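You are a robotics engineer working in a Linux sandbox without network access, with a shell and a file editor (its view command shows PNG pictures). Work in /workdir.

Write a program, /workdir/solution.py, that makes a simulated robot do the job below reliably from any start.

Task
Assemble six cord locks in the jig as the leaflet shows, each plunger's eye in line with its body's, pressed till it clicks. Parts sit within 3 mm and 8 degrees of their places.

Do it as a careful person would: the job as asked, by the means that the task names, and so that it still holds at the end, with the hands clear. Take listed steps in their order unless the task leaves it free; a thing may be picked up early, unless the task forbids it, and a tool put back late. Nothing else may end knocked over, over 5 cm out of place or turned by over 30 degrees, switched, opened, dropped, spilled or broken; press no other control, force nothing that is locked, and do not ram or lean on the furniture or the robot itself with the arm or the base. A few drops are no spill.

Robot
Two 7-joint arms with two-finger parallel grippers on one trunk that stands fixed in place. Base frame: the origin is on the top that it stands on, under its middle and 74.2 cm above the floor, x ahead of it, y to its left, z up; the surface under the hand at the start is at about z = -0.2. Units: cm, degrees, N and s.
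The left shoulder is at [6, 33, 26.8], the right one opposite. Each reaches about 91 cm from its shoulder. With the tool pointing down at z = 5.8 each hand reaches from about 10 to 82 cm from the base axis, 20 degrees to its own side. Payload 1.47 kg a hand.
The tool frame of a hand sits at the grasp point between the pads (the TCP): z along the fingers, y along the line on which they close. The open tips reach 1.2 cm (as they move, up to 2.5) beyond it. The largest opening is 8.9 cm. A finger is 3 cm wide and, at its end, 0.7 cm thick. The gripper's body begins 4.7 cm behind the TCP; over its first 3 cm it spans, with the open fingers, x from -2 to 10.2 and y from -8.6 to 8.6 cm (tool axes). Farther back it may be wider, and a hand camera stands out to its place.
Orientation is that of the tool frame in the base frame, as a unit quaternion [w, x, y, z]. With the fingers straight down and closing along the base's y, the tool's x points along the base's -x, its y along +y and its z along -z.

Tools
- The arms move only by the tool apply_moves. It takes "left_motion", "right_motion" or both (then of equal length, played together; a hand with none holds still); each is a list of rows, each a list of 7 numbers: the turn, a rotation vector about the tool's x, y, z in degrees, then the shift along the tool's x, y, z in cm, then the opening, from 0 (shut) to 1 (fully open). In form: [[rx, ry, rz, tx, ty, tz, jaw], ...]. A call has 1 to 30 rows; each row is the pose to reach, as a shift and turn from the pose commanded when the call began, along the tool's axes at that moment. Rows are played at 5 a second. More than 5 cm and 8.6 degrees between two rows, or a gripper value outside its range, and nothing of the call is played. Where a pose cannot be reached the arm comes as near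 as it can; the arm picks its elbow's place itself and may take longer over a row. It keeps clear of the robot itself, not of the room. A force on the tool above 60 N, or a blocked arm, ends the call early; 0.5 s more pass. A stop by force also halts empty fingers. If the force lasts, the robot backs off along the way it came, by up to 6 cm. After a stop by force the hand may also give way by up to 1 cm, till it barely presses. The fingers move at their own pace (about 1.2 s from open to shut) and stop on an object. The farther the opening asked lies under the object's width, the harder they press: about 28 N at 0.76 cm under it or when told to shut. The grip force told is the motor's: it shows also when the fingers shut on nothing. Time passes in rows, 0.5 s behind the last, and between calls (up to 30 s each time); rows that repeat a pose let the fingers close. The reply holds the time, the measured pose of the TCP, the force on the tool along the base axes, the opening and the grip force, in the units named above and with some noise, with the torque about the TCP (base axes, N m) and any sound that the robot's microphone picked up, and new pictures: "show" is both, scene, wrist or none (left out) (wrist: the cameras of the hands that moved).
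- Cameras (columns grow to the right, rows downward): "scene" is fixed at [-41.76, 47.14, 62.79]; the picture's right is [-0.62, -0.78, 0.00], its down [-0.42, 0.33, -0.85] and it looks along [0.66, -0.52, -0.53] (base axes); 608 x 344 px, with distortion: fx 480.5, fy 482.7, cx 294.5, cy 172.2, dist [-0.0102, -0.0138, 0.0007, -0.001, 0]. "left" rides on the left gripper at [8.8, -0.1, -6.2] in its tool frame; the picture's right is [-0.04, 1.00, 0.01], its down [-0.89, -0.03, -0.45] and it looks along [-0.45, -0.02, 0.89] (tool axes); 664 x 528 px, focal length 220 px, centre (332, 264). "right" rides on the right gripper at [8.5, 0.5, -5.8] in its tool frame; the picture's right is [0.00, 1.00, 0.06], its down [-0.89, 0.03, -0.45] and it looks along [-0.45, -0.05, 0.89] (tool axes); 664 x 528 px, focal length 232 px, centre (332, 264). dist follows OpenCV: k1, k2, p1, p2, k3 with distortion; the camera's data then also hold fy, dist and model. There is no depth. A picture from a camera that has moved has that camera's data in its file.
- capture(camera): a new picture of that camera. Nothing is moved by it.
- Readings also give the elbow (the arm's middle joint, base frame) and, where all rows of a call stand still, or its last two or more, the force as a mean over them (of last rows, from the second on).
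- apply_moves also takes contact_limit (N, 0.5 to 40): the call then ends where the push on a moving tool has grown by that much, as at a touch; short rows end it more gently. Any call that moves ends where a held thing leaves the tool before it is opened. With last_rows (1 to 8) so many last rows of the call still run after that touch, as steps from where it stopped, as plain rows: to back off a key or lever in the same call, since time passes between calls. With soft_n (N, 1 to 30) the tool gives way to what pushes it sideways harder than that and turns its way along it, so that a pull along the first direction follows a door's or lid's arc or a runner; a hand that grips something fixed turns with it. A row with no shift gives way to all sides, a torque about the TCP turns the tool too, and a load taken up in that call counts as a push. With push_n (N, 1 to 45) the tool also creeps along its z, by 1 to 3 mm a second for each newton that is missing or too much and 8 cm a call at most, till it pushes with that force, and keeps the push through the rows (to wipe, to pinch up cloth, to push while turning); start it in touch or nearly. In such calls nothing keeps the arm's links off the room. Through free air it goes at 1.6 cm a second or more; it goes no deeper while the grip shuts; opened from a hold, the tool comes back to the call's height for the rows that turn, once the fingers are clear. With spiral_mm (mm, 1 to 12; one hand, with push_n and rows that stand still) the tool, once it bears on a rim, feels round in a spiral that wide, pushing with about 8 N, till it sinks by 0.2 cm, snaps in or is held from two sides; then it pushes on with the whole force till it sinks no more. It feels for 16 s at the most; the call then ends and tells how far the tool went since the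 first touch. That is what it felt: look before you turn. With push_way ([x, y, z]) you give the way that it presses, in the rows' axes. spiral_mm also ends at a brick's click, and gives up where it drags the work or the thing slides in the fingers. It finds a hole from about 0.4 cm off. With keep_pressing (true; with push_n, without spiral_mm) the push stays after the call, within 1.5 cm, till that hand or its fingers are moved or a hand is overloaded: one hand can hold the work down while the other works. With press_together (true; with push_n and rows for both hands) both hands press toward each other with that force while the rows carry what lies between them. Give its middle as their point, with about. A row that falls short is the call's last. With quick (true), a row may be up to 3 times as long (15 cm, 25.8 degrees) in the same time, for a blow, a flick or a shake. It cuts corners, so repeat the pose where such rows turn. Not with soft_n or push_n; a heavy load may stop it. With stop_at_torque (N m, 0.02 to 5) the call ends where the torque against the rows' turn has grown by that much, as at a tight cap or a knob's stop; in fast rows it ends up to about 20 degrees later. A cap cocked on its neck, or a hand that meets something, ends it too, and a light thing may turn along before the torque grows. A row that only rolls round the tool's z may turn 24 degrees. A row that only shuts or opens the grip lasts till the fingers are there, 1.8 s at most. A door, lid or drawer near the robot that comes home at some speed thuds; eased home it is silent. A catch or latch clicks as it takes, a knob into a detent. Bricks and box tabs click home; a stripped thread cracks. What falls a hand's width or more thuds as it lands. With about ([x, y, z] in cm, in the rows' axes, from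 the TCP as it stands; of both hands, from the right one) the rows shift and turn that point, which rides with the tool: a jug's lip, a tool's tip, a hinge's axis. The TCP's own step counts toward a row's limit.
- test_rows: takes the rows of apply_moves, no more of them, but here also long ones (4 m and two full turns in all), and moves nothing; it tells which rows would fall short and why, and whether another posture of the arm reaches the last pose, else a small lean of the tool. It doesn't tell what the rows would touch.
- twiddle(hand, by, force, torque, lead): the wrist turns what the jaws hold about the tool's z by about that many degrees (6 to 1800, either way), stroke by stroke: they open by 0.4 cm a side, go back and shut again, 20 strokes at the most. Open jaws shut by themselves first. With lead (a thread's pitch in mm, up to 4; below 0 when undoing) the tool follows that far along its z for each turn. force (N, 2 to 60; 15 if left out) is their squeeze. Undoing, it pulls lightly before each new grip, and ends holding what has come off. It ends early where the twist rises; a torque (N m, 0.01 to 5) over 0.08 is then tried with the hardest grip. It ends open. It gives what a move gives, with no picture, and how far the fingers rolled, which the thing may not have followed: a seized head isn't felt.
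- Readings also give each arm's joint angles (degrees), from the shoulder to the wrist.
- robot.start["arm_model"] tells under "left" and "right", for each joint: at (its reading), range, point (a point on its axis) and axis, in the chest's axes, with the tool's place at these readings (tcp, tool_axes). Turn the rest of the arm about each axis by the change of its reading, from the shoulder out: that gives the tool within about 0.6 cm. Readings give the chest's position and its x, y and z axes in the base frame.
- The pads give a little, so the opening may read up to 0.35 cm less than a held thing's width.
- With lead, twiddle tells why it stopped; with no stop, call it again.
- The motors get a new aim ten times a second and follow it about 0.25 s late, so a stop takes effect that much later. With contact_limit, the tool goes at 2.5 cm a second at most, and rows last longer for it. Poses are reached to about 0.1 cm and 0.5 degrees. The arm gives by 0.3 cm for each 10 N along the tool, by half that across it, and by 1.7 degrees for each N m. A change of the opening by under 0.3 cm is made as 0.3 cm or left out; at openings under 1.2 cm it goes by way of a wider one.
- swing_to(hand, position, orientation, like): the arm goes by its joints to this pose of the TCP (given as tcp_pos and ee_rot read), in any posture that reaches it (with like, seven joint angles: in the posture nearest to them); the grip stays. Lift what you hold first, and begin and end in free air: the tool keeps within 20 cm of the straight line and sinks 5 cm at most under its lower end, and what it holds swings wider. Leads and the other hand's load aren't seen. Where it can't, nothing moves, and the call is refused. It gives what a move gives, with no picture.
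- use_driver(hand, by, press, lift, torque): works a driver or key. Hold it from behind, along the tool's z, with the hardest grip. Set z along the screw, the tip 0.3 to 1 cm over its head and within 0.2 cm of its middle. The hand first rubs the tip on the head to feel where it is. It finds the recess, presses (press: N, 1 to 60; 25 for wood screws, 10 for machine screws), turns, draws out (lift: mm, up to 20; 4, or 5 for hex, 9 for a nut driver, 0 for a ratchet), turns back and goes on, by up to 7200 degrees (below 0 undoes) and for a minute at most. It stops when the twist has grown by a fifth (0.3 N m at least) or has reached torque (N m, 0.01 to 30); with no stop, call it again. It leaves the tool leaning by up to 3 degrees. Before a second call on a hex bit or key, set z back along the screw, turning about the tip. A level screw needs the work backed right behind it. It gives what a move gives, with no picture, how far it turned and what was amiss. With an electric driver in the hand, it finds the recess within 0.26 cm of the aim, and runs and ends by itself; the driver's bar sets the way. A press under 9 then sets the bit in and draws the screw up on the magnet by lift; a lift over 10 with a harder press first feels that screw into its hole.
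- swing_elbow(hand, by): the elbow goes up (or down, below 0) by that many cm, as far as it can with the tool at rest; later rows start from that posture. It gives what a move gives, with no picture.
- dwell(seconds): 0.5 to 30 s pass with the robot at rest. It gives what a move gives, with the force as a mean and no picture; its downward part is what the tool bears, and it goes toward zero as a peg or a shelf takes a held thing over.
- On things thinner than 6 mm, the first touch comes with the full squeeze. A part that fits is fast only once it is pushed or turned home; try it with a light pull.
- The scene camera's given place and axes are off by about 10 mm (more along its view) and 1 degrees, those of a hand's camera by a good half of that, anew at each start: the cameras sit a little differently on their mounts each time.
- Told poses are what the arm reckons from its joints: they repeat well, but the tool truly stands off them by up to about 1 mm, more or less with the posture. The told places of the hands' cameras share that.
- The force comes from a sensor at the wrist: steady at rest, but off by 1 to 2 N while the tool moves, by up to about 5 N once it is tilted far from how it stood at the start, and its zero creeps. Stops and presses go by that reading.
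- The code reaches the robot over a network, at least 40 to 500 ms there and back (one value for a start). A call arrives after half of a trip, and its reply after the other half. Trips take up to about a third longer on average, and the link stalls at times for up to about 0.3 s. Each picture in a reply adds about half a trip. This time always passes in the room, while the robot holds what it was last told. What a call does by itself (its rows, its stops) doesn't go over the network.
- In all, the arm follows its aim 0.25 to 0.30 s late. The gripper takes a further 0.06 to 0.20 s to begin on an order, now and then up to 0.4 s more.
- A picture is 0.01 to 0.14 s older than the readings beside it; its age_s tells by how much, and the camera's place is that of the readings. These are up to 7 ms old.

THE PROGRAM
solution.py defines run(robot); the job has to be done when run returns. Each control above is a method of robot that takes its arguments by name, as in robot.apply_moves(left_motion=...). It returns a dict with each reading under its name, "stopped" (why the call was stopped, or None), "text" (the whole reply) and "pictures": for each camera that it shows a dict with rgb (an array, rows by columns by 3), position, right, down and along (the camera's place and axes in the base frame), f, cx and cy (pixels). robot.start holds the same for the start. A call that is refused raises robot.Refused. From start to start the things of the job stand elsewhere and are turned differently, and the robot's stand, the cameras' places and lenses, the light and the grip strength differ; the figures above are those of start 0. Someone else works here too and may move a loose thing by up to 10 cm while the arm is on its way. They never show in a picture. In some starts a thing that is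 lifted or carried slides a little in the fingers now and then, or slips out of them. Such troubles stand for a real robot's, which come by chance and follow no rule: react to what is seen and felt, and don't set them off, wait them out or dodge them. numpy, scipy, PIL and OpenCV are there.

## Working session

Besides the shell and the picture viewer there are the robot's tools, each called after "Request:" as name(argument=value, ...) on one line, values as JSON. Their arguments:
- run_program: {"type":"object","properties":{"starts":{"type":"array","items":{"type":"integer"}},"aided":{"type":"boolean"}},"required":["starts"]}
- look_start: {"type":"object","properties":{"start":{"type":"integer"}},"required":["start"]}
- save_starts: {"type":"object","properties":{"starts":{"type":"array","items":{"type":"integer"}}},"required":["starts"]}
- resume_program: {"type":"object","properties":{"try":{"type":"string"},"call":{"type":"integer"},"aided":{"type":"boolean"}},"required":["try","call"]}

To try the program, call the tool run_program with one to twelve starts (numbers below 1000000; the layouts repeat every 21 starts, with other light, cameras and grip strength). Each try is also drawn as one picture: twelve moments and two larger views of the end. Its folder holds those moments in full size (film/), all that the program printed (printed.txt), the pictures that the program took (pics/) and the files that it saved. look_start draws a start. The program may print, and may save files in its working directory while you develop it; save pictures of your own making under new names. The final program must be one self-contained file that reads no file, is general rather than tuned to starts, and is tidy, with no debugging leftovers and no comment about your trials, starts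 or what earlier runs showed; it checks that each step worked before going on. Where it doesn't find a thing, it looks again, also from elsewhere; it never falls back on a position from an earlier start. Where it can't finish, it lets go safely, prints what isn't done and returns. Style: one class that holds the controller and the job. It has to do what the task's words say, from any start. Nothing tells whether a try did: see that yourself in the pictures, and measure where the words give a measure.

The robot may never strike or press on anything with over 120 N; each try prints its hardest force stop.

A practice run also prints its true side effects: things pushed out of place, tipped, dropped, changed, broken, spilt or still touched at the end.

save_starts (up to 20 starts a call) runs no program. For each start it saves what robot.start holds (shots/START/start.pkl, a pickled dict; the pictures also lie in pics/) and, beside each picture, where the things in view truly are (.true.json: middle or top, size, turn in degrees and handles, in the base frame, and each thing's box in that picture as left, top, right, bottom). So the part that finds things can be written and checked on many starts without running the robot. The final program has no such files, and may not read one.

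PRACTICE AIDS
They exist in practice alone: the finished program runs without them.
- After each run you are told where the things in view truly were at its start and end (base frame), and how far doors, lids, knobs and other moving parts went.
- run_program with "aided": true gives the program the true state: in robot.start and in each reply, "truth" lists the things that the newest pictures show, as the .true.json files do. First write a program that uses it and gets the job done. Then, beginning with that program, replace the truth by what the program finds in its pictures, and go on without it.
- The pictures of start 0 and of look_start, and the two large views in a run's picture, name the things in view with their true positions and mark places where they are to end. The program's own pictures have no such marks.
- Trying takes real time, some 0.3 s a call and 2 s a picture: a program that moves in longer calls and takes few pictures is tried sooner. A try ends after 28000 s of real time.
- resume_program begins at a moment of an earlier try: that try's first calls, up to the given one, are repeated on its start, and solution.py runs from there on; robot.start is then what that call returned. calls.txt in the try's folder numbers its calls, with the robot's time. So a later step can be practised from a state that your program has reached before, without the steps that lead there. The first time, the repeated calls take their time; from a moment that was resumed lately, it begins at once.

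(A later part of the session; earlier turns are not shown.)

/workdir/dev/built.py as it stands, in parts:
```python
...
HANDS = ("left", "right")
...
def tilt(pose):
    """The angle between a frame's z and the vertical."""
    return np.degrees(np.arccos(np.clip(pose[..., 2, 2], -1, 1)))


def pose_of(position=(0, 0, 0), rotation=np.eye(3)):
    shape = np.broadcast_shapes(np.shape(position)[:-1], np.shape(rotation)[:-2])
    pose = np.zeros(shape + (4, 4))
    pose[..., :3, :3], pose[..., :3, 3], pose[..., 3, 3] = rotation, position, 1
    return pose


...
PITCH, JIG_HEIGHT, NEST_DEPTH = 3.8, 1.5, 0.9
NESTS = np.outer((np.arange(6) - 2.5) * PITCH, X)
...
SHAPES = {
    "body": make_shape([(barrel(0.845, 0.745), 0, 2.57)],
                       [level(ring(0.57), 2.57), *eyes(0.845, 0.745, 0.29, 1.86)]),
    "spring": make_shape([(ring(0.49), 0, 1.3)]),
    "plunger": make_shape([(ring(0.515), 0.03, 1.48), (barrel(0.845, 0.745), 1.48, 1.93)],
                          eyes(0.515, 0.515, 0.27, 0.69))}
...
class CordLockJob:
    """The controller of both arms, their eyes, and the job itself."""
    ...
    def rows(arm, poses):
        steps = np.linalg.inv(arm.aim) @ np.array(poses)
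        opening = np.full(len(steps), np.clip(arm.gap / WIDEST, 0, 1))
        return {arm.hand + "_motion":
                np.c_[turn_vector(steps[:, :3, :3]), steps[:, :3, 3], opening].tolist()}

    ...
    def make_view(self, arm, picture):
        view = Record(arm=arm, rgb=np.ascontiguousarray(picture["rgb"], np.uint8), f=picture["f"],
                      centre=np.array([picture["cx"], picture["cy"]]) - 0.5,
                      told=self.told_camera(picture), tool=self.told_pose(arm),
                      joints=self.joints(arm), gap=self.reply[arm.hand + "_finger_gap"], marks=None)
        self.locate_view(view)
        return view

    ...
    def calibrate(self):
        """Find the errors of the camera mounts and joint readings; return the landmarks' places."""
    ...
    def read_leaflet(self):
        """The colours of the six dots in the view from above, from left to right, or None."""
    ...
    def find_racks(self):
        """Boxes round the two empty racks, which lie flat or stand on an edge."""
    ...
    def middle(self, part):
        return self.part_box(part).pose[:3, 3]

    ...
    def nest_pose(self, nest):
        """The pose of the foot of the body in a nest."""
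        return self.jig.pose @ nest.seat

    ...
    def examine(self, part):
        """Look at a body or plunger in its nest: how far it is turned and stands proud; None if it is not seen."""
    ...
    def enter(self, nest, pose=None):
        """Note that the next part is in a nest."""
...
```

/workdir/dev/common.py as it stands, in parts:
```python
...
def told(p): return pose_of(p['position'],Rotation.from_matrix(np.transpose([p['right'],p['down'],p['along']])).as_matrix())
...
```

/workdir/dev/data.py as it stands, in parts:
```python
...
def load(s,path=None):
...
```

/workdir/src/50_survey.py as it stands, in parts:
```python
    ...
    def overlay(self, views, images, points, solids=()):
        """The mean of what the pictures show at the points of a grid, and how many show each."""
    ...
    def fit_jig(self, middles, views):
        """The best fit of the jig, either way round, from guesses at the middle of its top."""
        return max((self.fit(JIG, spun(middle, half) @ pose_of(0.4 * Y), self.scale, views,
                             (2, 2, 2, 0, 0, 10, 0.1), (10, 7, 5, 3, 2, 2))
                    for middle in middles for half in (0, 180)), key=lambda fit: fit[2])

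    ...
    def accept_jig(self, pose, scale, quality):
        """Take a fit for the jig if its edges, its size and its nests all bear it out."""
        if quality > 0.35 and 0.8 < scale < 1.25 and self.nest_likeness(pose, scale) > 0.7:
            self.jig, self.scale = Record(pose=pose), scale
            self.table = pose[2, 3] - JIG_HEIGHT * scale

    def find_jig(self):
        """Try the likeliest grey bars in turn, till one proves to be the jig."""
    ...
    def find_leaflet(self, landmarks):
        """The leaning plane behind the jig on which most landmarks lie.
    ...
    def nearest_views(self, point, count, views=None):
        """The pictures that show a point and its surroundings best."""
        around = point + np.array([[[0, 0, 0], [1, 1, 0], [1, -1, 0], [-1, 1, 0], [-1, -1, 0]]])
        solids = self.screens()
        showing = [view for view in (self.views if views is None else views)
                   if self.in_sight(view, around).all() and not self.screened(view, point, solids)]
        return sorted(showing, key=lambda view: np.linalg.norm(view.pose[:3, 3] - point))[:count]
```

```bash
cd /workdir && cat src/56_parts.py && cat dev/story.py
```

```text
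    # ------------------------------------------------------- finding the parts

    def part_box(self, part):
        shape = SHAPES[part.kind]
        return box(part.pose @ pose_of(shape.middle * self.scale), shape.half * self.scale,
                   shape.half[1] * self.scale)

    def part_boxes(self, but=None):
        return [self.part_box(part) for part in self.parts if part is not but]

    def middle(self, part):
        return self.part_box(part).pose[:3, 3]

    def floor(self, points):
        """The height of what a part would rest on at these places."""
        heights = np.full(points.shape[:-1], self.table)
        for solid in self.jig_boxes() + self.racks + self.feet:
            under = box_distance(points * [1, 1, 0] + solid.pose[2, 3] * Z, solid) < 0
            heights = np.where(under, np.maximum(heights, solid.pose[2, 3] + solid.half[2]), heights)
        return heights

    def on_furniture(self, points):
        """Which points lie over the jig's block or a rack, where a spring's colour does not stand out."""
        below = points[..., None, :] * [1, 1, 0] + (self.table + 0.5) * Z
        return clearance(below, 0, self.jig_boxes()[:1] + self.racks) < 0

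    def wiriness(self, view, points):
        """How much the picture looks like a coil at these points: fine glints amid fine dark lines."""
        grey, dot = cv2.cvtColor(view.rgb, cv2.COLOR_RGB2GRAY), np.ones((3, 3))
        light, ground = (np.log(image + np.float32(40)) for image in (grey, cv2.medianBlur(grey, 17)))
        glints = np.minimum(cv2.morphologyEx(light, cv2.MORPH_TOPHAT, dot), (light - ground).clip(0))
        lines = cv2.morphologyEx(light, cv2.MORPH_BLACKHAT, dot)
        both = np.minimum(*(cv2.GaussianBlur(image, None, 1.2) for image in (glints, lines)))
        return self.pick_pixels(0.4 * np.tanh(20 * (both - np.median(both))), self.project(view, points))

    def tints(self, view, points):
        """How much more of each colour the picture has at these points than wood or grey have."""
        image = cv2.transform(np.log(view.rgb + np.float32(10)), np.float32(list(TINTS.values())))
        nearest = points.reshape(-1, 3)[np.linalg.norm(points - view.pose[:3, 3], axis=-1).argmin()]
        table = self.grid(pose_of([*nearest[:2], self.table]), (-10, 10), (-10, 10), 0.7)
        wood = self.pick_pixels(image, self.project(view, table))[self.in_sight(view, table, self.screens())]
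        image -= np.maximum(np.median(wood if len(wood) else image[-1], axis=0), [0.15, 0.15, 0.15, -9])
        image[..., 3] *= 1 - cv2.dilate(np.uint8(cv2.blur(image[..., 2], (3, 3)) > 0.35), np.ones((5, 5)))
        return dict(zip(TINTS, cv2.split(self.pick_pixels(image, self.project(view, points)))))

    def find_spots(self, views, centre, half):
        """Places round a centre where the pictures agree on a small patch of one of the colours."""
        if not views:
            return []
        step, screens = 0.15, self.screens() + [self.part_box(part) for part in self.parts if part.nest]
        points = self.grid(pose_of(centre, self.jig.pose[:3, :3]), *np.outer(half, [-1, 1]), step)
        points[..., 2] = self.floor(points) + 0.6
        bare = clearance(points[..., None, :] * [1, 1, 0] + self.table * Z, 0.2, screens) > 0
        maps, wire, seen = dict.fromkeys(TINTS, 0), 0, 0.05
        for view in views:
            weight = np.float32(self.weight(view, points, screens))
            maps = {colour: maps[colour] + weight * tint for colour, tint in self.tints(view, points).items()}
            wire, seen = wire + weight * self.wiriness(view, points), seen + weight
        vivid = np.max([maps[colour] for colour in HUES], axis=0) / seen
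        bare &= cv2.dilate(np.uint8(vivid > 0.5), np.ones((5, 5))) == 0
        wire, spots = cv2.GaussianBlur(wire / (seen + 0.3), None, 2), []
        for colour in TINTS:
            tint, steel = maps[colour] / seen, colour == "steel"
            known = np.float32((seen > 0.3) & (bare | (not steel)))
            hoop = cv2.circle(np.zeros((31, 31), np.float32), (15, 15), 7 if steel else 13, 1, 2)
            around = np.sqrt(cv2.filter2D(known * np.maximum(tint, 0) ** 2, -1, hoop).clip(0)
                             / (cv2.filter2D(known, -1, hoop) + 1))
            score = cv2.GaussianBlur(known * tint, None, 2 if steel else 3) - around * (1.5 if steel else 0.7)
            if steel:
                score = np.where(self.on_furniture(points) & (vivid < 0.5), wire, score * (0.5 + 4 * wire))
            peaks = (score == cv2.dilate(score, np.ones((13, 13)))) & (score > (0.025 if steel else 0.15))
            spots += [Record(colour=colour, place=points[i, j], score=score[i, j], wiry=wire[i, j] > 0.012)
                      for i, j in np.argwhere(peaks & (steel | (tint == vivid)))]
        return sorted(spots, key=lambda spot: -spot.score)

    def over_nest(self, place, within=1.2):
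        """Whether a place lies over a nest, where a part can sink in and rest at any angle."""
        return np.linalg.norm((placed(self.jig.pose, NESTS * self.scale) - place)[:, :2], axis=1).min() < within

    def resting(self, kind, rotation, place):
        """The pose of a part that rests with its middle over a place."""
        shape = SHAPES[kind]
        lowest = ((shape.points - shape.middle) @ rotation[2]).min() * self.scale
        sunk = self.over_nest(place, 0.7) * rotation[2, 2] ** 2 * NEST_DEPTH * self.scale
        height = self.floor(place) - lowest - sunk
        return pose_of([*place[:2], height], rotation) @ pose_of(-shape.middle * self.scale)

    def match_patch(self, colour, kind, poses, views, solids, reach=0.8):
        """Shift the poses over the level to cover a colour: the best score, its pose, the colour's strength."""
        shape, step, half = SHAPES[kind], 0.06 if kind == "spring" else 0.1, 32
        centre, margin = placed(poses[0], shape.middle[None] * self.scale)[0], round(reach / step)
        points = self.grid(pose_of(centre), *[np.array([-half - margin, half + margin + 0.5]) * step] * 2, step)
        weights, tints = [], []
        for view in views:
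            eye = view.pose[:3, 3]
            behind = eye + (points - eye) * (eye[2] - self.table) / (eye[2] - centre[2])
            if colour == "steel" and self.on_furniture(centre):
                weight, tint = self.weight(view, points, solids), self.wiriness(view, points)
            else:
                weight = self.weight(view, behind if colour == "steel" else points, solids)
                tint = self.tints(view, points)[colour].clip(-0.1, 0.6)
            weights.append(np.float32(weight))
            tints.append(weights[-1] * tint)
        best = (0, poses[0], 0)
        for pose in poses:
            covered, size = np.zeros((2, 2 * margin + 1, 2 * margin + 1)) + 1e-3
            for view, weight, tint in zip(views, weights, tints):
                eye, drawn = view.pose[:3, 3], np.zeros((2 * half + 1,) * 2, np.uint8)
                for hull in shape.hulls:
                    rays = placed(pose, hull * self.scale) - eye
                    flat = (eye - centre + rays * (centre[2] - eye[2]) / rays[:, 2:])[:, :2]
                    flat = np.int32((flat / step + half) * 16)
                    if kind == "spring":
                        coils = np.int32(np.linspace(*np.split(flat, 2), 8))
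                        coils = np.int32(coils * 0.9 + coils.mean(1, keepdims=True) * 0.1)
                        cv2.polylines(drawn, coils, True, 255, 1, cv2.LINE_AA, 4)
                    else:
                        cv2.fillConvexPoly(drawn, cv2.convexHull(flat), 255, cv2.LINE_8, 4)
                drawn = cv2.GaussianBlur(drawn / np.float32(255), None, 0.1 / step)
                covered = covered + cv2.matchTemplate(tint, drawn, cv2.TM_CCORR)
                size = size + cv2.matchTemplate(weight, drawn ** 2, cv2.TM_CCORR).clip(0)
            score = cv2.resize(covered / np.sqrt(size), None, fx=5, fy=5, interpolation=cv2.INTER_CUBIC)
            _, top, _, at = cv2.minMaxLoc(score)
            if top > best[0]:
                shift = ((np.array(at) - 2) / 5 - margin) * step
                best = top, pose_of([*shift, 0]) @ pose, top / np.sqrt(size[at[1] // 5, at[0] // 5] + 1)
        return best

    def face_the_marks(self, part, views):
        """Turn a part about its axis, and a body end over end, to where the pictures show its holes."""
        middle, (holes, facings, steps) = SHAPES[part.kind].middle, MARKS[part.kind].transpose(1, 0, 2)
        poses = spun(part.pose, np.arange(-90, 90, 3.0))
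        if part.kind == "body":
            poses = np.r_[poses, poses @ pose_of(2 * middle * self.scale, turn(X, 180))]
        score = 0
        for view in views:
            places = [placed(poses, (holes + side * steps) * self.scale) for side in (0, 1, -1)]
            hole, *walls = (np.log(self.pick_pixels(view.rgb, self.project(view, place)) + 15.0) for place in places)
            darker, paler = (np.min([(wall - hole) @ mix for wall in walls], axis=0).clip(0)
                             for mix in ((0.5, 0.5, 0.5), TINTS[part.colour]))
            contrast = paler + darker * (np.sum(holes * facings, 1) > 0)
            square = np.sum(unit(view.pose[:3, 3] - places[0]) * (facings @ poses[:, :3, :3].transpose(0, 2, 1)), 2)
            score = score + np.sum(contrast * np.clip(square - 0.3, 0, 0.25)
                                   * self.weight(view, places[0], self.screens()), axis=1)
        part.pose = poses[np.argmax(score)]

    def settle(self, part):
        """Let a part come to rest; one that lies nearly on its flat is taken to lie on it."""
        roll = wrap(angle_about(part.pose[:3, 2], part.pose[:3, 1], Z), 180)
        pose = spun(part.pose, roll * (abs(roll) < 25 and 45 < tilt(part.pose) < 135))
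        poses = np.array([self.resting(part.kind, rotation, self.middle(part)) for rotation in
                          turn(np.cross(Z, pose[:3, 2]), np.arange(-18, 18.1, 0.5)) @ pose[:3, :3]])
        part.pose = poses[placed(poses, SHAPES[part.kind].middle[None] * self.scale)[:, 0, 2].argmin()]

    def refit(self, part, views):
        """Correct the pose of a resting part by the pictures; tell how well it then fits."""
        solids = self.screens() + self.part_boxes(but=part)
        if part.kind == "spring":
            poses = [self.resting("spring", turn(Z, yaw) @ part.pose[:3, :3], self.middle(part))
                     for yaw in (range(-12, 13, 2) if tilt(part.pose) > 45 else [0])]
            _, part.pose, strength = self.match_patch("steel", "spring", poses, views[:8], solids)
            return min(1, 3 * strength)
        shape, (axis, foot) = SHAPES[part.kind], part.pose[:3, 2:].T
        if self.over_nest(self.middle(part)):
            part.pose = self.fit(shape, part.pose, self.scale, views[:8], (0.4, 0.4, 0.4, 12, 12, 12, 0),
                                 (6, 4, 3, 2, 2), solids)[0]
        end_on = [view for view in views[:4] if unit(view.pose[:3, 3] - foot) @ axis > 0.95 and axis[2] > 0.9]
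        part.pose = self.fit(shape, part.pose, self.scale, end_on, (0.3, 0.3, 0, 0, 0, 8, 0.02),
                             (3, 2, 2, 2), solids)[0]
        part.pose, _, quality = self.fit(shape, part.pose, self.scale, views[:8],
                                         (0.3, 0.3, 0, 0, 0, 0 if end_on else 8, 0), (3, 2, 2), solids)
        return quality

    def identify(self, colour, place, views, expected=None):
        """The part that lies at a place: its kind, its pose and how well the pictures bear that out."""
        views = self.nearest_views(place + 0.5 * Z, 16, views)
        steel, guesses = colour == "steel", []
        solids = self.screens() + self.part_boxes()
        for kind in ("spring",) if steel else ("body", "plunger"):
            for lean in TILTS[kind] + (COCKED[kind] if self.over_nest(place) else ()):
                yaws = [0] if lean % 180 == 0 else range(0, 180 if lean == 90 else 360, 10)
                poses = [self.resting(kind, turn(Z, yaw) @ turn(X, lean), place) for yaw in yaws]
                cover, pose, _ = self.match_patch(colour, kind, poses, views[:8], solids)
                guesses.append((cover, Record(kind=kind, colour=colour, pose=pose, nest=None)))
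        most = max(cover for cover, _ in guesses)
        guesses = [(cover / max(most, 1e-6), part) for cover, part in guesses if cover >= 0.8 * most]
        if expected and not steel:
            guesses.append((0.95, expected))
        for _, part in guesses:
            for _ in range(2):
                if not steel:
                    self.face_the_marks(part, views)
                    if not self.over_nest(self.middle(part)):
                        self.settle(part)
                part.quality = self.refit(part, views)
        return max(guesses, key=lambda guess: guess[0] + (0 if steel else guess[1].quality))[1]

    def tries_at(self, place):
        return sum(np.linalg.norm((place - tried)[:2]) < 1 for tried in self.tried)

    def lacking(self, kind, colour):
        """How many more parts of this sort the job needs than are known."""
        return (sum(colour in (nest.colour, "steel") for nest in self.nests)
                - sum((part.kind, part.colour) == (kind, colour) for part in self.parts))

    def forget(self, part):
        self.parts = [known for known in self.parts if known is not part]

    def all_known(self):
        return len(self.parts) >= len(KINDS) * len(self.nests)

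    def take_stock(self, views, area):
        """Note anew which loose parts lie in an area, up to as many as the job needs."""
        self.parts = [part for part in self.parts if part.nest or box_distance(self.middle(part), area) > 0]
        known, found = list(self.parts), []
        for spot in self.find_spots(views, area.pose[:3, 3], area.half[:2] + 3):
            bench = self.bench(widest=3) if spot.colour == "steel" else self.bench()
            if (spot.score > 0.04 and box_distance(spot.place, area) < 0.5 and box_distance(spot.place, bench) < 0
                    and clearance(spot.place[None], 0.2, self.part_boxes()) > 0):
                part = self.identify(spot.colour, spot.place, views)
                if part.quality > 0.32:
                    self.parts.append(part)
                    found.append((spot.score * part.quality ** 2 * 0.5 ** self.tries_at(spot.place), part))
        self.parts = known
        for _, part in sorted(found, key=lambda find: -find[0]):
            if self.lacking(part.kind, part.colour) > 0:
                self.parts.append(part)
        self.fence_in()

    def fence_in(self):
        """Count the bench beyond where the job's own things have lain as taken by other people's."""
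        marks = [self.middle(part) for part in self.parts] + [0 * X, self.leaflet.pose[:3, 3]]
        marks, ways = placed(np.linalg.inv(self.jig.pose), np.array(marks)), np.array([X, -X, Y])
        self.extent = np.maximum(self.extent, (marks @ ways.T).max(0))
        self.fences = [box(self.jig.pose @ pose_of(way * (extent + gap + 50) - JIG_HEIGHT * Z),
                           np.abs(way) * -100 + [150, 150, height])
                       for way, extent in zip(ways, self.extent) for gap, height in ((2.7, 2.8), (8, 13))]
        for arm in self.arms.values():
            arm.strains.clear()

    def views_of(self, part):
        """Close pictures of a part: from above, and aslant from both sides of its eye."""
        side = angle_about(Z, X, part.pose[:3, 0]) + 90 * (part.kind != "spring")
        views = [self.look_at(self.middle(part) + 0.3 * Z, 12, bearing=bearing)
                 for bearing in (side - 35, side + 35, None)]
        return [view for view in views if view]

    def search_near(self, place):
        """Look over the bench round a place, and note anew what lies there."""
        place = np.r_[place[:2], self.table + 2]
        around = place + 9 * turn(Z, np.arange(0, 360, 90) + 35 * len(self.tried)) @ X
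        views = [self.look_at(spot, 20) for spot in [place, *around]]
        self.take_stock([view for view in views if view], box(pose_of(place, self.jig.pose[:3, :3]), (14, 14, 99)))

    def search_bench(self):
        """Look over the whole bench, each time from other places, and note anew what lies on it."""
        spots = self.bench_spots() + 4 * turn(Z, 110 * (len(self.tried) + self.vain_searches)) @ X
        views = [self.look_at(spot, 21) for spot in spots]
        self.take_stock([view for view in views if view], self.bench())
        self.vain_searches += not self.all_known()
import sys, glob, json, cv2, numpy as np
d, out = sys.argv[1:3]; q = np.array(list(map(float, sys.argv[3].split(',')))); lo, hi = map(int, sys.argv[4].split(','))
span = float(sys.argv[5]) if len(sys.argv) > 5 else 5
P = sorted(glob.glob(d + '/pics/*.png'), key=lambda p: int(p.split('/')[-1].split('_')[0])); tiles = []
for p in P:
    n = int(p.split('/')[-1].split('_')[0])
    if not lo <= n <= hi or 'scene' in p: continue
    j = json.load(open(p[:-4] + '.json')); v = np.array([j['right'], j['down'], j['along']]) @ (q - j['position'])
    if v[2] < 3 or np.linalg.norm(v) > 30: continue
    u = v[:2] / v[2] * j['f'] + [j['cx'], j['cy']]
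    if not (10 < u[0] < 654 and 10 < u[1] < 518): continue
    r = int(span * j['f'] / v[2])
    t = cv2.resize(cv2.getRectSubPix(cv2.imread(p), (2 * r, 2 * r), tuple(map(float, u))), (200, 200), interpolation=cv2.INTER_CUBIC)
    cv2.putText(t, p.split('/')[-1][:-4], (3, 14), 0, 0.5, (0, 255, 0), 1); tiles.append(t)
print(len(tiles)); tiles = tiles[:42]
tiles += [tiles[0] * 0] * (-len(tiles) % 7)
cv2.imwrite(out, np.vstack([np.hstack(tiles[i:i + 7]) for i in range(0, len(tiles), 7)]))
```

```bash
cd /workdir && cat src/70_handle.py; ls runs/054_start69315/pics | sort -n | tail -1; python3 dev/story.py runs/054_start69315 /tmp/s.png 40.5,-30.6,2.0 700,1000 3.2
```

```text
    # ---------------------------------------------------------- handling parts

    def take_hold(self, arm, part, pose, width):
        """Go down round a part and close the fingers on it."""
        self.close_in(arm, raised(pose, 1.8))
        self.close_in(arm, pose, 0.2, contact_limit=TOUCH)
        if self.tool_pose(arm)[2, 3] > pose[2, 3] + 0.25:
            self.setbacks.append((arm, pose))
            raise RuntimeError("the fingers did not get down to the " + part.kind)
        if abs(self.set_gap(arm, width - 0.6) - width) > 0.3:
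            raise RuntimeError("the fingers did not close on the " + part.kind)
        held = np.linalg.inv(self.tool_pose(arm)) @ part.pose
        middle = placed(held, SHAPES[part.kind].middle[None] * self.scale)[0]
        arm.load = Record(pose=pose_of(-middle[1] * Y) @ held, middle=middle, width=width, origin=pose)
        self.forget(part)

    def lower(self, arm, pose, start, push=TOUCH):
        """Feel down to a pose from a height above it; tell how far short of it the tool ended."""
        self.close_in(arm, raised(pose, start), 0.4, contact_limit=TOUCH)
        if not self.reply["stopped"]:
            self.close_in(arm, pose, 0.1, contact_limit=push)
        return self.tool_pose(arm)[2, 3] - pose[2, 3]

    def release(self, arm, width):
        """Open the fingers a little wider than a part, and lift the hand clear."""
        self.set_gap(arm, width + 0.6)
        self.slide(arm, raised(arm.aim, HOVER + 1), 1)

    def let_go(self, arm):
        """Let go of the part in the hand; tell where it was left."""
        load, arm.load = arm.load, None
        left_at = self.tool_pose(arm) @ load.pose
        self.release(arm, load.width)
        return left_at

    def pick_up(self, part, grip, views):
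        """Take a part from where it rests, after a last look at it."""
        arm = grip.arm
        arm.gap = grip.opening
        self.hover(arm, grip.pose)
        last, before = self.look(arm), part.pose
        quality = self.refit(part, [last])
        moved, part.pose = np.linalg.norm(part.pose[:3, 3] - before[:3, 3]), before
        self.note('hover', part, last, quality=quality, moved=moved)
        if self.in_sight(last, self.middle(part)[None, None], self.screens() + self.part_boxes(but=part)):
            if quality < 0.25 or moved > 0.5:
                raise RuntimeError(f"the {part.kind} is not where it was")
            self.refit(part, [last, *views])
        self.take_hold(arm, part, part.pose @ grip.hold, grip.width)
        self.slide(arm, raised(arm.aim, HOVER), 1)

    def set_down(self, arm, goal):
        """Put the held part on the bench, feeling for it."""
        pose = goal @ np.linalg.inv(arm.load.pose)
        self.hover(arm, pose)
        self.lower(arm, raised(pose, -0.3), 0.8)
        return self.let_go(arm)

    def jig_seen_in(self, views, hidden=()):
        return self.fit(JIG, self.jig.pose, self.scale, views, (0.08, 0.08, 0.08, 0.1, 0.1, 0.1, 0),
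                        (3, 2, 2), self.racks + self.part_boxes() + list(hidden))[0]

    def insert(self, part, plan, nest):
        """Bring the held part over its nest and feel it in, trying beside the aim where it meets the rim."""
        arm = plan.arm
        self.hover(arm, plan.goal @ np.linalg.inv(arm.load.pose))
        view = self.look(arm)
        part.pose = self.tool_pose(arm) @ arm.load.pose
        self.note('over', part, view)
        goal = self.jig_seen_in([view], [self.part_box(part)]) @ np.linalg.inv(self.jig.pose) @ plan.goal
        depth = self.nest_pose(nest)[2, 3] + RIMS[part.kind] * self.scale - plan.goal[2, 3]
        past, along = PAST[part.kind], unit(np.cross(arm.aim[:3, 1], Z))
        for x, y, yaw in AIMS:
            pose = (pose_of(x * along + y * arm.aim[:3, 1] - past * Z) @ spun(goal, yaw * (part.kind == "body"))
                    @ np.linalg.inv(arm.load.pose))
            short = self.lower(arm, pose, past + depth + 0.3, PUSHES[part.kind])
            self.note('lower', part, None, x=x, y=y, short=short - past, depth=depth, force=self.reply[arm.hand + '_ft_force'], stop=bool(self.reply['stopped']))
            if short < min(0.3, past + 0.45 * depth):
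                return self.let_go(arm)
            self.slide(arm, raised(arm.aim, max(past + depth + 0.3 - short, 0.4)), 0.3)
        self.setbacks.append((arm, plan.pose))
        raise RuntimeError(f"the {part.kind} would not go in")

    def examine(self, part):
        """Look at a body or plunger in its nest: how far it is turned and stands proud; None if it is not seen."""
        views = self.views_of(part)
        others = [self.part_box(known) for known in self.parts if known is not part and known.kind != "spring"]
        starts = spun(raised(self.nest_pose(part.nest), SEATS[part.kind][0] * self.scale), np.arange(-90, 90, 15))
        fits = [self.fit(SHAPES[part.kind], start, self.scale, views, (0.15, 0.15, 0.3, 1, 1, 10, 0),
                         (4, 3, 2, 2, 2), self.screens() + others) for start in (part.pose, *starts)]
        pose, _, quality = max(fits, key=lambda fit: fit[2])
        part.pose = self.jig.pose @ np.linalg.inv(self.jig_seen_in(views)) @ pose
        off = np.linalg.inv(self.nest_pose(part.nest)) @ part.pose
        self.note('exam', part, views, quality=quality)
        if quality < 0.35 or tilt(off) > 10 or np.linalg.norm(off[:2, 3]) > 0.4:
            return None
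        return wrap(angle_about(Z, X, off[:3, 0]), 180), off[2, 3] - SEATS[part.kind][0] * self.scale

    def from_above(self, part, gaps, depth):
        """The easiest pose in which upright fingers reach that far below the top of a fitted part."""
        top = self.middle(part) + SHAPES[part.kind].half[2] * self.scale * Z
        yaws = np.array([yaw for yaw in range(0, 360, 15) if not depth or abs(wrap(yaw, 180)) > 50])
        poses = pose_of(top + (self.tip_reach(gaps[0]) - depth) * Z,
                        turn(Z, yaws + angle_about(Z, X, part.pose[:3, 0])) @ POINTING_DOWN)
        options = [Record(arm=arm, pose=pose,
                          cost=cost + np.linalg.norm(pose - arm.aim, axis=0) @ [0.2, 0.2, 0, 0.02])
                   for arm in self.arms.values()
                   for pose, cost in zip(poses, self.crowding(arm, poses, gaps, self.obstacles(*part.nest.parts)))
                   if np.isfinite(cost)]
        option = next(self.easiest(options), None)
        if not option:
            raise RuntimeError(f"no hand can get at nest {part.nest.number}")
        arm = option.arm
        arm.gap = gaps[-1]
        self.hover(arm, option.pose)
        return arm, self.jig_seen_in([self.look(arm)]) @ np.linalg.inv(self.jig.pose) @ option.pose

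    def straighten(self, part, by, proud):
        """Turn a fitted part about its axis, and push it down where it stands proud."""
        width = 2 * HOLDS[part.kind][0][1] * self.scale
        arm, pose = self.from_above(part, (width, width + 0.7), 0.45)
        self.take_hold(arm, part, pose, width)
        arm.load = None
        self.parts.append(part)
        self.close_in(arm, spun(pose, -by), contact_limit=2 * TOUCH)
        if proud > 0.2:
            self.lower(arm, raised(spun(pose, -by), -proud), proud, PUSHES[part.kind])
        self.release(arm, width)
        part.pose = spun(part.pose, by)

    def count_parts(self, nest):
        """How many of its parts a nest shows from above: a coloured rim, a pale coil in it, a head on it."""
        foot = self.nest_pose(nest)
        view = self.look_at(foot[:3, 3] + 2.3 * Z, 12)
        if not view:
            raise RuntimeError(f"no camera can look into nest {nest.number}")
        rings = [level(ring(radius), height) for radius, height in
                 ((0.66, 2.57), (0.12, 1.45), (0.36, 1.45), (0.42, 1.45), (0.48, 1.45))]
        points = placed(self.jig_seen_in([view]) @ nest.seat, np.array(rings) * self.scale)
        rim, middle, *coil = np.float32(self.pick_pixels(view.rgb, self.project(view, points)))
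        tint, bright = np.log(np.median(rim, axis=0) + 10) @ TINTS[nest.colour], rim.max(1).mean() + 1
        head, coil = middle.max(1).mean() / bright, (np.min(coil, 2).max(0).mean() - middle.min(1).mean()) / bright
        self.note('bore', Record(kind='body', colour=nest.colour, pose=foot), view, tint=tint, head=head, coil=coil)
        return 0 if tint < 0.4 else 3 if head > 0.8 else 2 if coil > 0.08 else 1

    def press(self, nest):
        """Push the plunger down with the shut fingertips, harder and harder, till it clicks."""
        arm, pose = self.from_above(nest.parts[-1], (0,), 0)
        clicks, motion, drifted = self.clicks, arm.hand + "_motion", np.zeros(3)
        self.lower(arm, raised(pose, -0.1), 0.5)
        for force in PRESSES:
            drift = (pose[:3, 3] - self.tool_pose(arm)[:3, 3]) @ pose[:3, :3] * [1, 1, 0]
            if force <= 45:
                self.reply = self.robot.apply_moves(**{motion: [[0, 0, 0, *drift, 0]] * 10}, push_n=force)
            else:
                self.reply = self.robot.apply_moves(**{motion: [[0, 0, 0, *(drift + 0.2 * Z), 0]] * 10})
            drifted += drift
            self.listen()
            self.note('press', nest.parts[-1], None, force=self.reply[arm.hand + '_ft_force'], at=self.tool_pose(arm)[:3, 3] - pose[:3, 3], heard=self.reply.get("heard"))
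            if self.clicks > clicks or self.reply["stopped"]:
                break
        slack = -drifted - (0.034 * force + 0.15) * Z
        shifts = [*np.linspace(slack / 6, slack, 6), slack - Z] if not self.reply["stopped"] else [-Z]
        self.reply = self.robot.apply_moves(**{motion: [[0, 0, 0, *shift, 0] for shift in shifts]})
        self.arrived(arm, [self.told_pose(arm)])
        self.slide(arm, raised(arm.aim, HOVER))
1319_right.png
76
```

View /tmp/s.png

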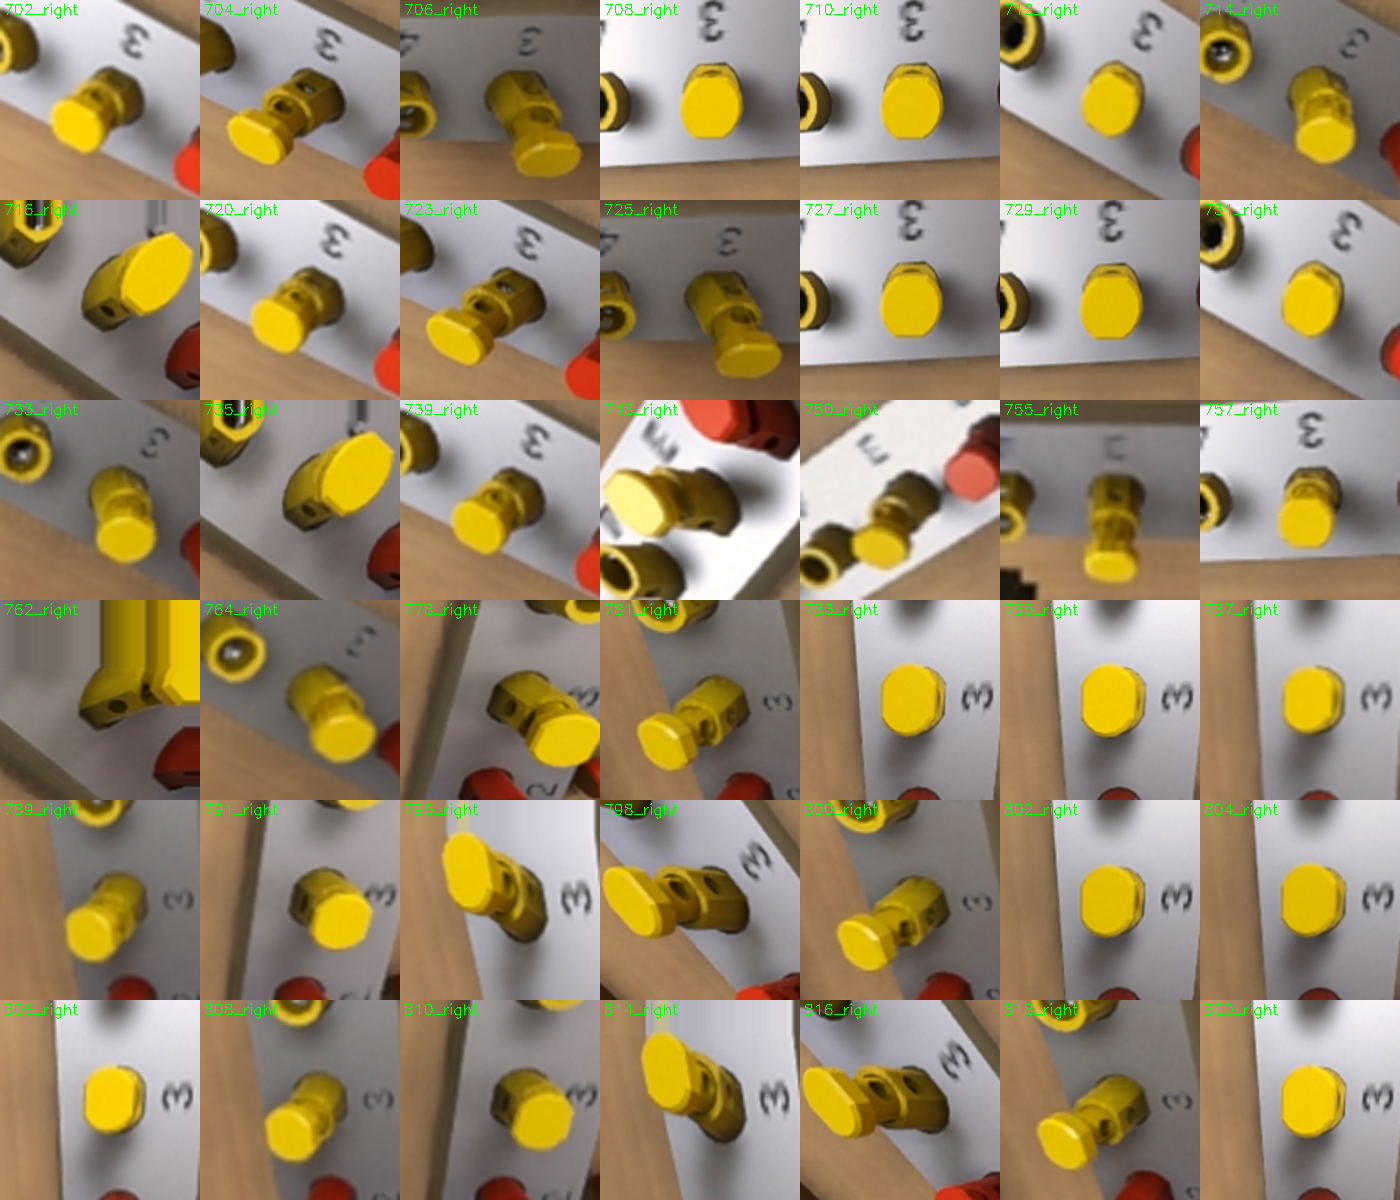

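```bash
cd /workdir && grep -h "plunger" runs/043_start57/log.txt | grep "lower\|exam\|press" | cut -c1-190 | head -24; python3 dev/story.py runs/054_start69315 /tmp/s.png 40.5,-30.6,2.2 640,701 3.2; sed -n 620,665p runs/054_start69315/calls.txt | tr '\n' ';'
```

```text
17
620 1315.8 s apply_moves;621 1318.3 s apply_moves;622 1320.3 s apply_moves;623 1321.3 s apply_moves;624 1322.2 s apply_moves;625 1323.6 s apply_moves;626 1325.1 s apply_moves;627 1326.8 s apply_moves;628 1328.7 s apply_moves;629 1329.6 s apply_moves;630 1331.7 s apply_moves;631 1332.7 s apply_moves;632 1334.7 s swing_to;633 1335.7 s apply_moves;634 1337.6 s apply_moves;635 1338.5 s apply_moves;636 1340.5 s apply_moves;637 1341.4 s apply_moves;638 1343.1 s apply_moves;639 1344.0 s apply_moves;640 1345.9 s apply_moves;641 1346.8 s apply_moves;642 1348.9 s apply_moves;643 1349.8 s apply_moves;644 1351.7 s apply_moves;645 1352.6 s apply_moves;646 1358.0 s apply_moves;647 1358.9 s apply_moves;648 1361.8 s apply_moves;649 1363.5 s apply_moves;650 1365.8 s swing_to;651 1366.7 s apply_moves;652 1368.6 s apply_moves;653 1369.5 s apply_moves;654 1371.5 s apply_moves;655 1372.4 s apply_moves;656 1374.0 s apply_moves;657 1375.0 s apply_moves;658 1377.6 s apply_moves;659 1379.3 s apply_moves;660 1381.4 s apply_moves;661 1382.3 s apply_moves;662 1384.1 s apply_moves;663 1385.0 s apply_moves;664 1391.5 s apply_moves;665 1392.3 s apply_moves;
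```

View /tmp/s.png

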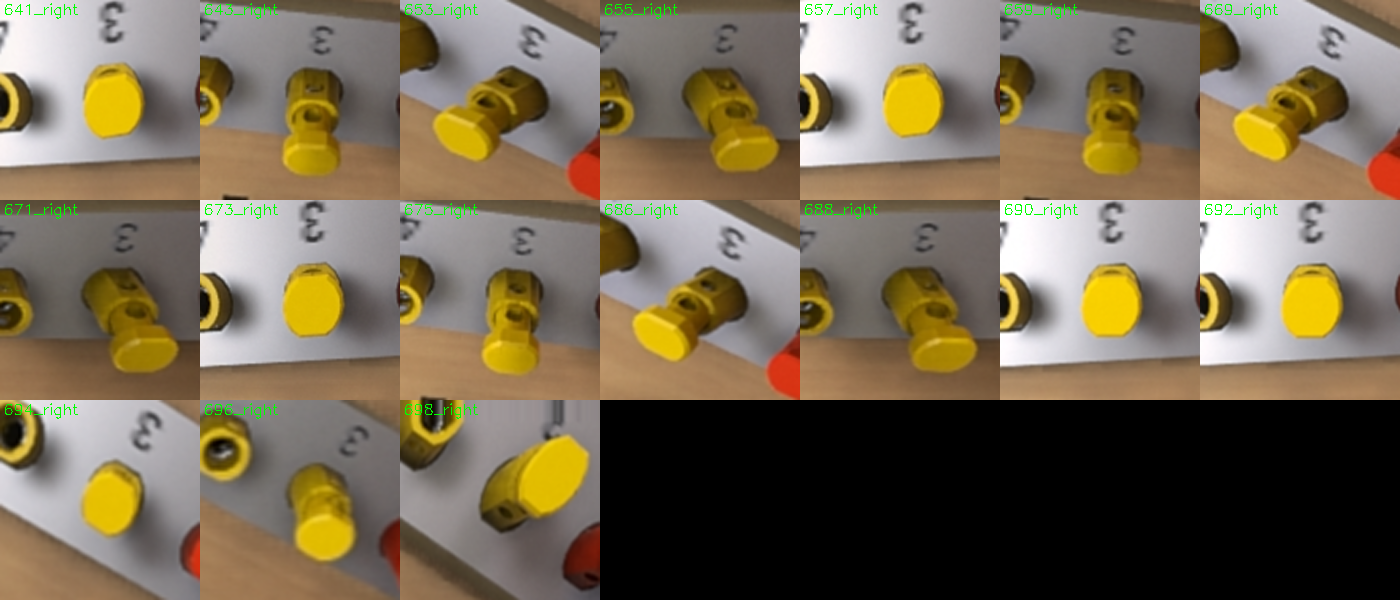

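```bash
cd /workdir && ls runs/044_start43; grep -h "plunger" runs/044_start43/log.txt | grep "lower\|exam\|press" | cut -c1-170 | head -14; python3 dev/story.py runs/054_start69315 /tmp/s.png 40.5,-30.6,2.2 555,640 3.2; sed -n 570,612p runs/054_start69315/calls.txt | sed 's/ s apply_moves//' | tr '\n' ';'
```

```text
J.pkl
calls.txt
film
film.png
log.txt
pics
printed.txt
solution.py
#541 1117s lower blue plunger [27.6 11.1  6.1]  x=0.0 y=0.0 short=0.23 depth=0.99 force=[-0.2 -0.3  0.4] stop=False
#549 1129s exam blue plunger [27.5 11.2  2.7] err [-0.03  0.07 -0.04] tilt 0/0 dyaw -0.4 jigyaw 0.6 quality=0.67
#554 1138s press blue plunger [27.5 11.2  2.7]  force=[-0.2 -0.5  7.5] at=[ 0.03  0.07 -0.01] heard=None
#555 1141s press blue plunger [27.5 11.2  2.7]  force=[-0.9 -2.4 14.8] at=[ 0.06  0.09 -0.04] heard=None
#556 1144s press blue plunger [27.5 11.2  2.7]  force=[-1.7 -5.2 24.1] at=[ 0.07  0.11 -0.07] heard=None
#557 1146s press blue plunger [27.5 11.2  2.7]  force=[-2.4 -7.2 31.6] at=[ 0.1   0.1  -0.17] heard=snap
#565 1157s exam blue plunger [27.5 11.1  2.5] err [ 0.06  0.03 -0.06] tilt 0/0 dyaw 0.3 jigyaw 0.6 quality=0.72
#668 1384s lower red plunger [28.1  7.3  6.1]  x=0.0 y=0.0 short=0.18 depth=0.99 force=[-0.2 -0.2 -0.2] stop=False
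#677 1402s exam red plunger [28.1  7.3  2.7] err [ 0.06  0.08 -0.04] tilt 0/0 dyaw 0.8 jigyaw 0.6 quality=0.69
#682 1411s press red plunger [28.1  7.3  2.7]  force=[-0.5 -0.7  7.7] at=[ 0.07  0.1  -0.02] heard=None
#683 1413s press red plunger [28.1  7.3  2.7]  force=[-2.2 -2.2 16.8] at=[ 0.12  0.15 -0.05] heard=None
#684 1416s press red plunger [28.1  7.3  2.7]  force=[-2.3 -3.2 23.5] at=[ 0.11  0.19 -0.05] heard=None
#685 1419s press red plunger [28.1  7.3  2.7]  force=[-2.5 -2.6 29.2] at=[ 0.08  0.16 -0.07] heard=None
#686 1421s press red plunger [28.1  7.3  2.7]  force=[-3.  -4.  36.3] at=[ 0.11  0.2  -0.09] heard=None
10
570 1240.1;571 1241.0;572 1242.2;573 1244.7;574 1246.8;575 1247.7;576 1248.6;577 1250.2;578 1251.5;579 1253.2;580 1255.1;581 1256.0;582 1258.1;583 1259.0;584 1261.6;585 1262.5;586 1264.4;587 1265.3;588 1267.3;589 1269.8;590 1271.9;591 1272.8;592 1273.7;593 1275.2;594 1276.7;595 1278.4;596 1280.3;597 1281.2;598 1284.0;599 1285.7;600 1288.0 s swing_to;601 1288.9;602 1290.6;603 1291.5;604 1292.7;605 1295.2;606 1297.3;607 1298.2;608 1299.1;609 1300.6;610 1301.9;611 1303.6;612 1305.4;
```

View /tmp/s.png

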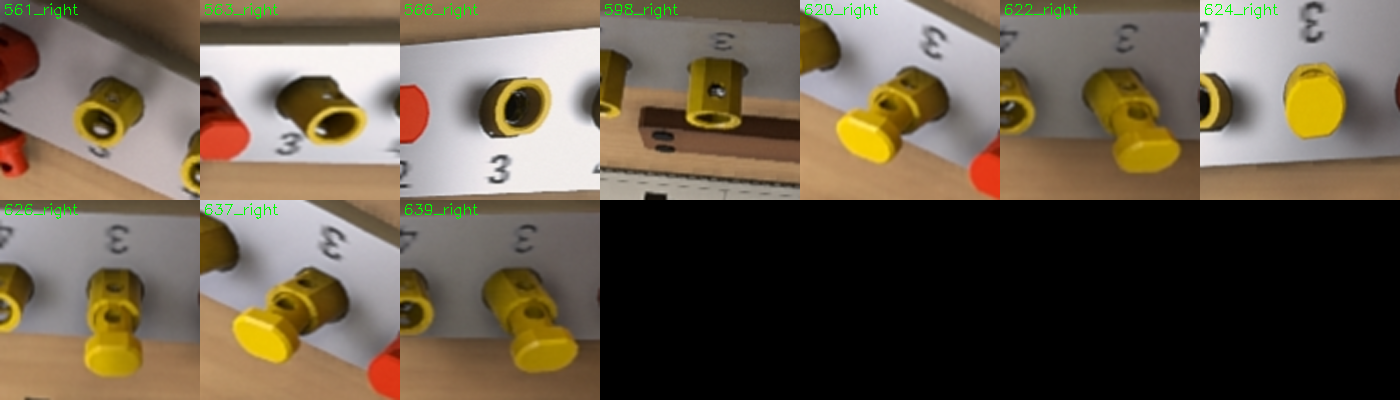

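```bash
cd /workdir && cat >> dev/bear.py <<'E'
def pic_view(J,p):
    pic=json.load(open(p[:-3]+'json')); pic['rgb']=cv2.imread(p)[...,::-1]
    a=J.arms[p[:-4].split('_')[-1]]; v=J.make_view(a,pic); v.tool=v.told@np.linalg.inv(a.mount0); v.n=int(p.split('/')[-1].split('_')[0]); return v
def from_pics(name,count=44):
    """a surveyed job from the pictures of an unaided run"""
    J=CordLockJob(Record(start=dict(pickle.load(open('/workdir/shots/0/start.pkl','rb')))))
    for a in J.arms.values(): a.mount0=a.mount
    P=sorted(glob.glob(f'/workdir/runs/{name}/pics/*t.png'),key=lambda p:int(p.split('/')[-1].split('_')[0]))
    f=f'/workdir/dev/cache/pics_{name}.pkl'
    if not os.path.exists(f):
        J.views=[pic_view(J,p) for p in P[:8]]; J.calibrate(); J.find_jig()
        J.views+=[pic_view(J,p) for p in P[8:count]]; L=J.calibrate(); jig=J.jig.pose
        J.accept_jig(*J.fit_jig([jig @ pose_of(-0.4 * Y)], J.nearest_views(jig[:3, 3] + Z, 12))); J.find_leaflet(L); order=J.read_leaflet(); J.find_racks()
        pickle.dump(([(a.errors,a.mount) for a in J.arms.values()],J.jig,J.scale,J.table,J.leaflet,J.racks,order),open(f,'wb'))
    E,J.jig,J.scale,J.table,J.leaflet,J.racks,order=pickle.load(open(f,'rb'))
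    for a,(e,m) in zip(J.arms.values(),E): a.errors,a.mount=e,m
    J.nests=[Record(number=i+1,colour=c,parts=[],checked=0,clicked=False,yaws={},seat=pose_of((NESTS[i]-NEST_DEPTH*Z)*J.scale)) for i,c in enumerate(order)]
    J.views=[pic_view(J,p) for p in P[:count]]
    for h in HANDS: J.reply[h+'_finger_gap']=2.4
    byn={int(p.split('/')[-1].split('_')[0]):p for p in P}
    return J,lambda *ns:[pic_view(J,byn[n]) for n in ns]
E
cat > dev/t71.py <<'E'
exec(open('/workdir/dev/bear.py').read())
J,get=from_pics('054_start69315'); print(J.scale,[n.colour for n in J.nests])
for n in J.nests: J.enter(n); J.enter(n)
for n in J.nests[:3]: J.enter(n)
nest=J.nests[2]; part=nest.parts[-1]; p0=part.pose.copy(); rows=[]
for ns in ((620,622,624),(653,655,657),(704,706,708),(778,781,783),(798,800,802)):
    V=get(*ns); J.views_of=lambda p:V; part.pose=p0.copy(); J.note=lambda *a,**k:print(k,end=' ')
    r=J.examine(part); off=np.linalg.inv(J.nest_pose(nest))@part.pose
    print(r,'off',off[:3,3],'tilt %.1f'%tilt(off),'mid',J.middle(part))
    rows.append(np.vstack([overlay(J,v,SHAPES['plunger'],part.pose,J.scale,45,3) for v in V]))
cv2.imwrite('/tmp/s.png',np.hstack(rows)[...,::-1])
E
python3 dev/t71.py
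```

```text
0.9290504374175643 ['blue', 'red', 'yellow', 'yellow', 'blue', 'red']
{'quality': 0.31827994225064155} None off [0.023 0.028 1.202] tilt 0.3 mid [ 40.421 -30.653   1.639]
{'quality': 0.27794270642460517} None off [-0.062  0.063  1.532] tilt 0.9 mid [ 40.41  -30.565   1.969]
{'quality': 0.2950525967796113} None off [-0.005  0.014  1.311] tilt 0.2 mid [ 40.386 -30.64    1.748]
{'quality': 0.2831066809619029} None off [-0.022  0.165  1.596] tilt 0.9 mid [ 40.501 -30.552   2.032]
{'quality': 0.2712976974522756} None off [0.069 0.056 1.288] tilt 0.7 mid [ 40.455 -30.679   1.725]
```

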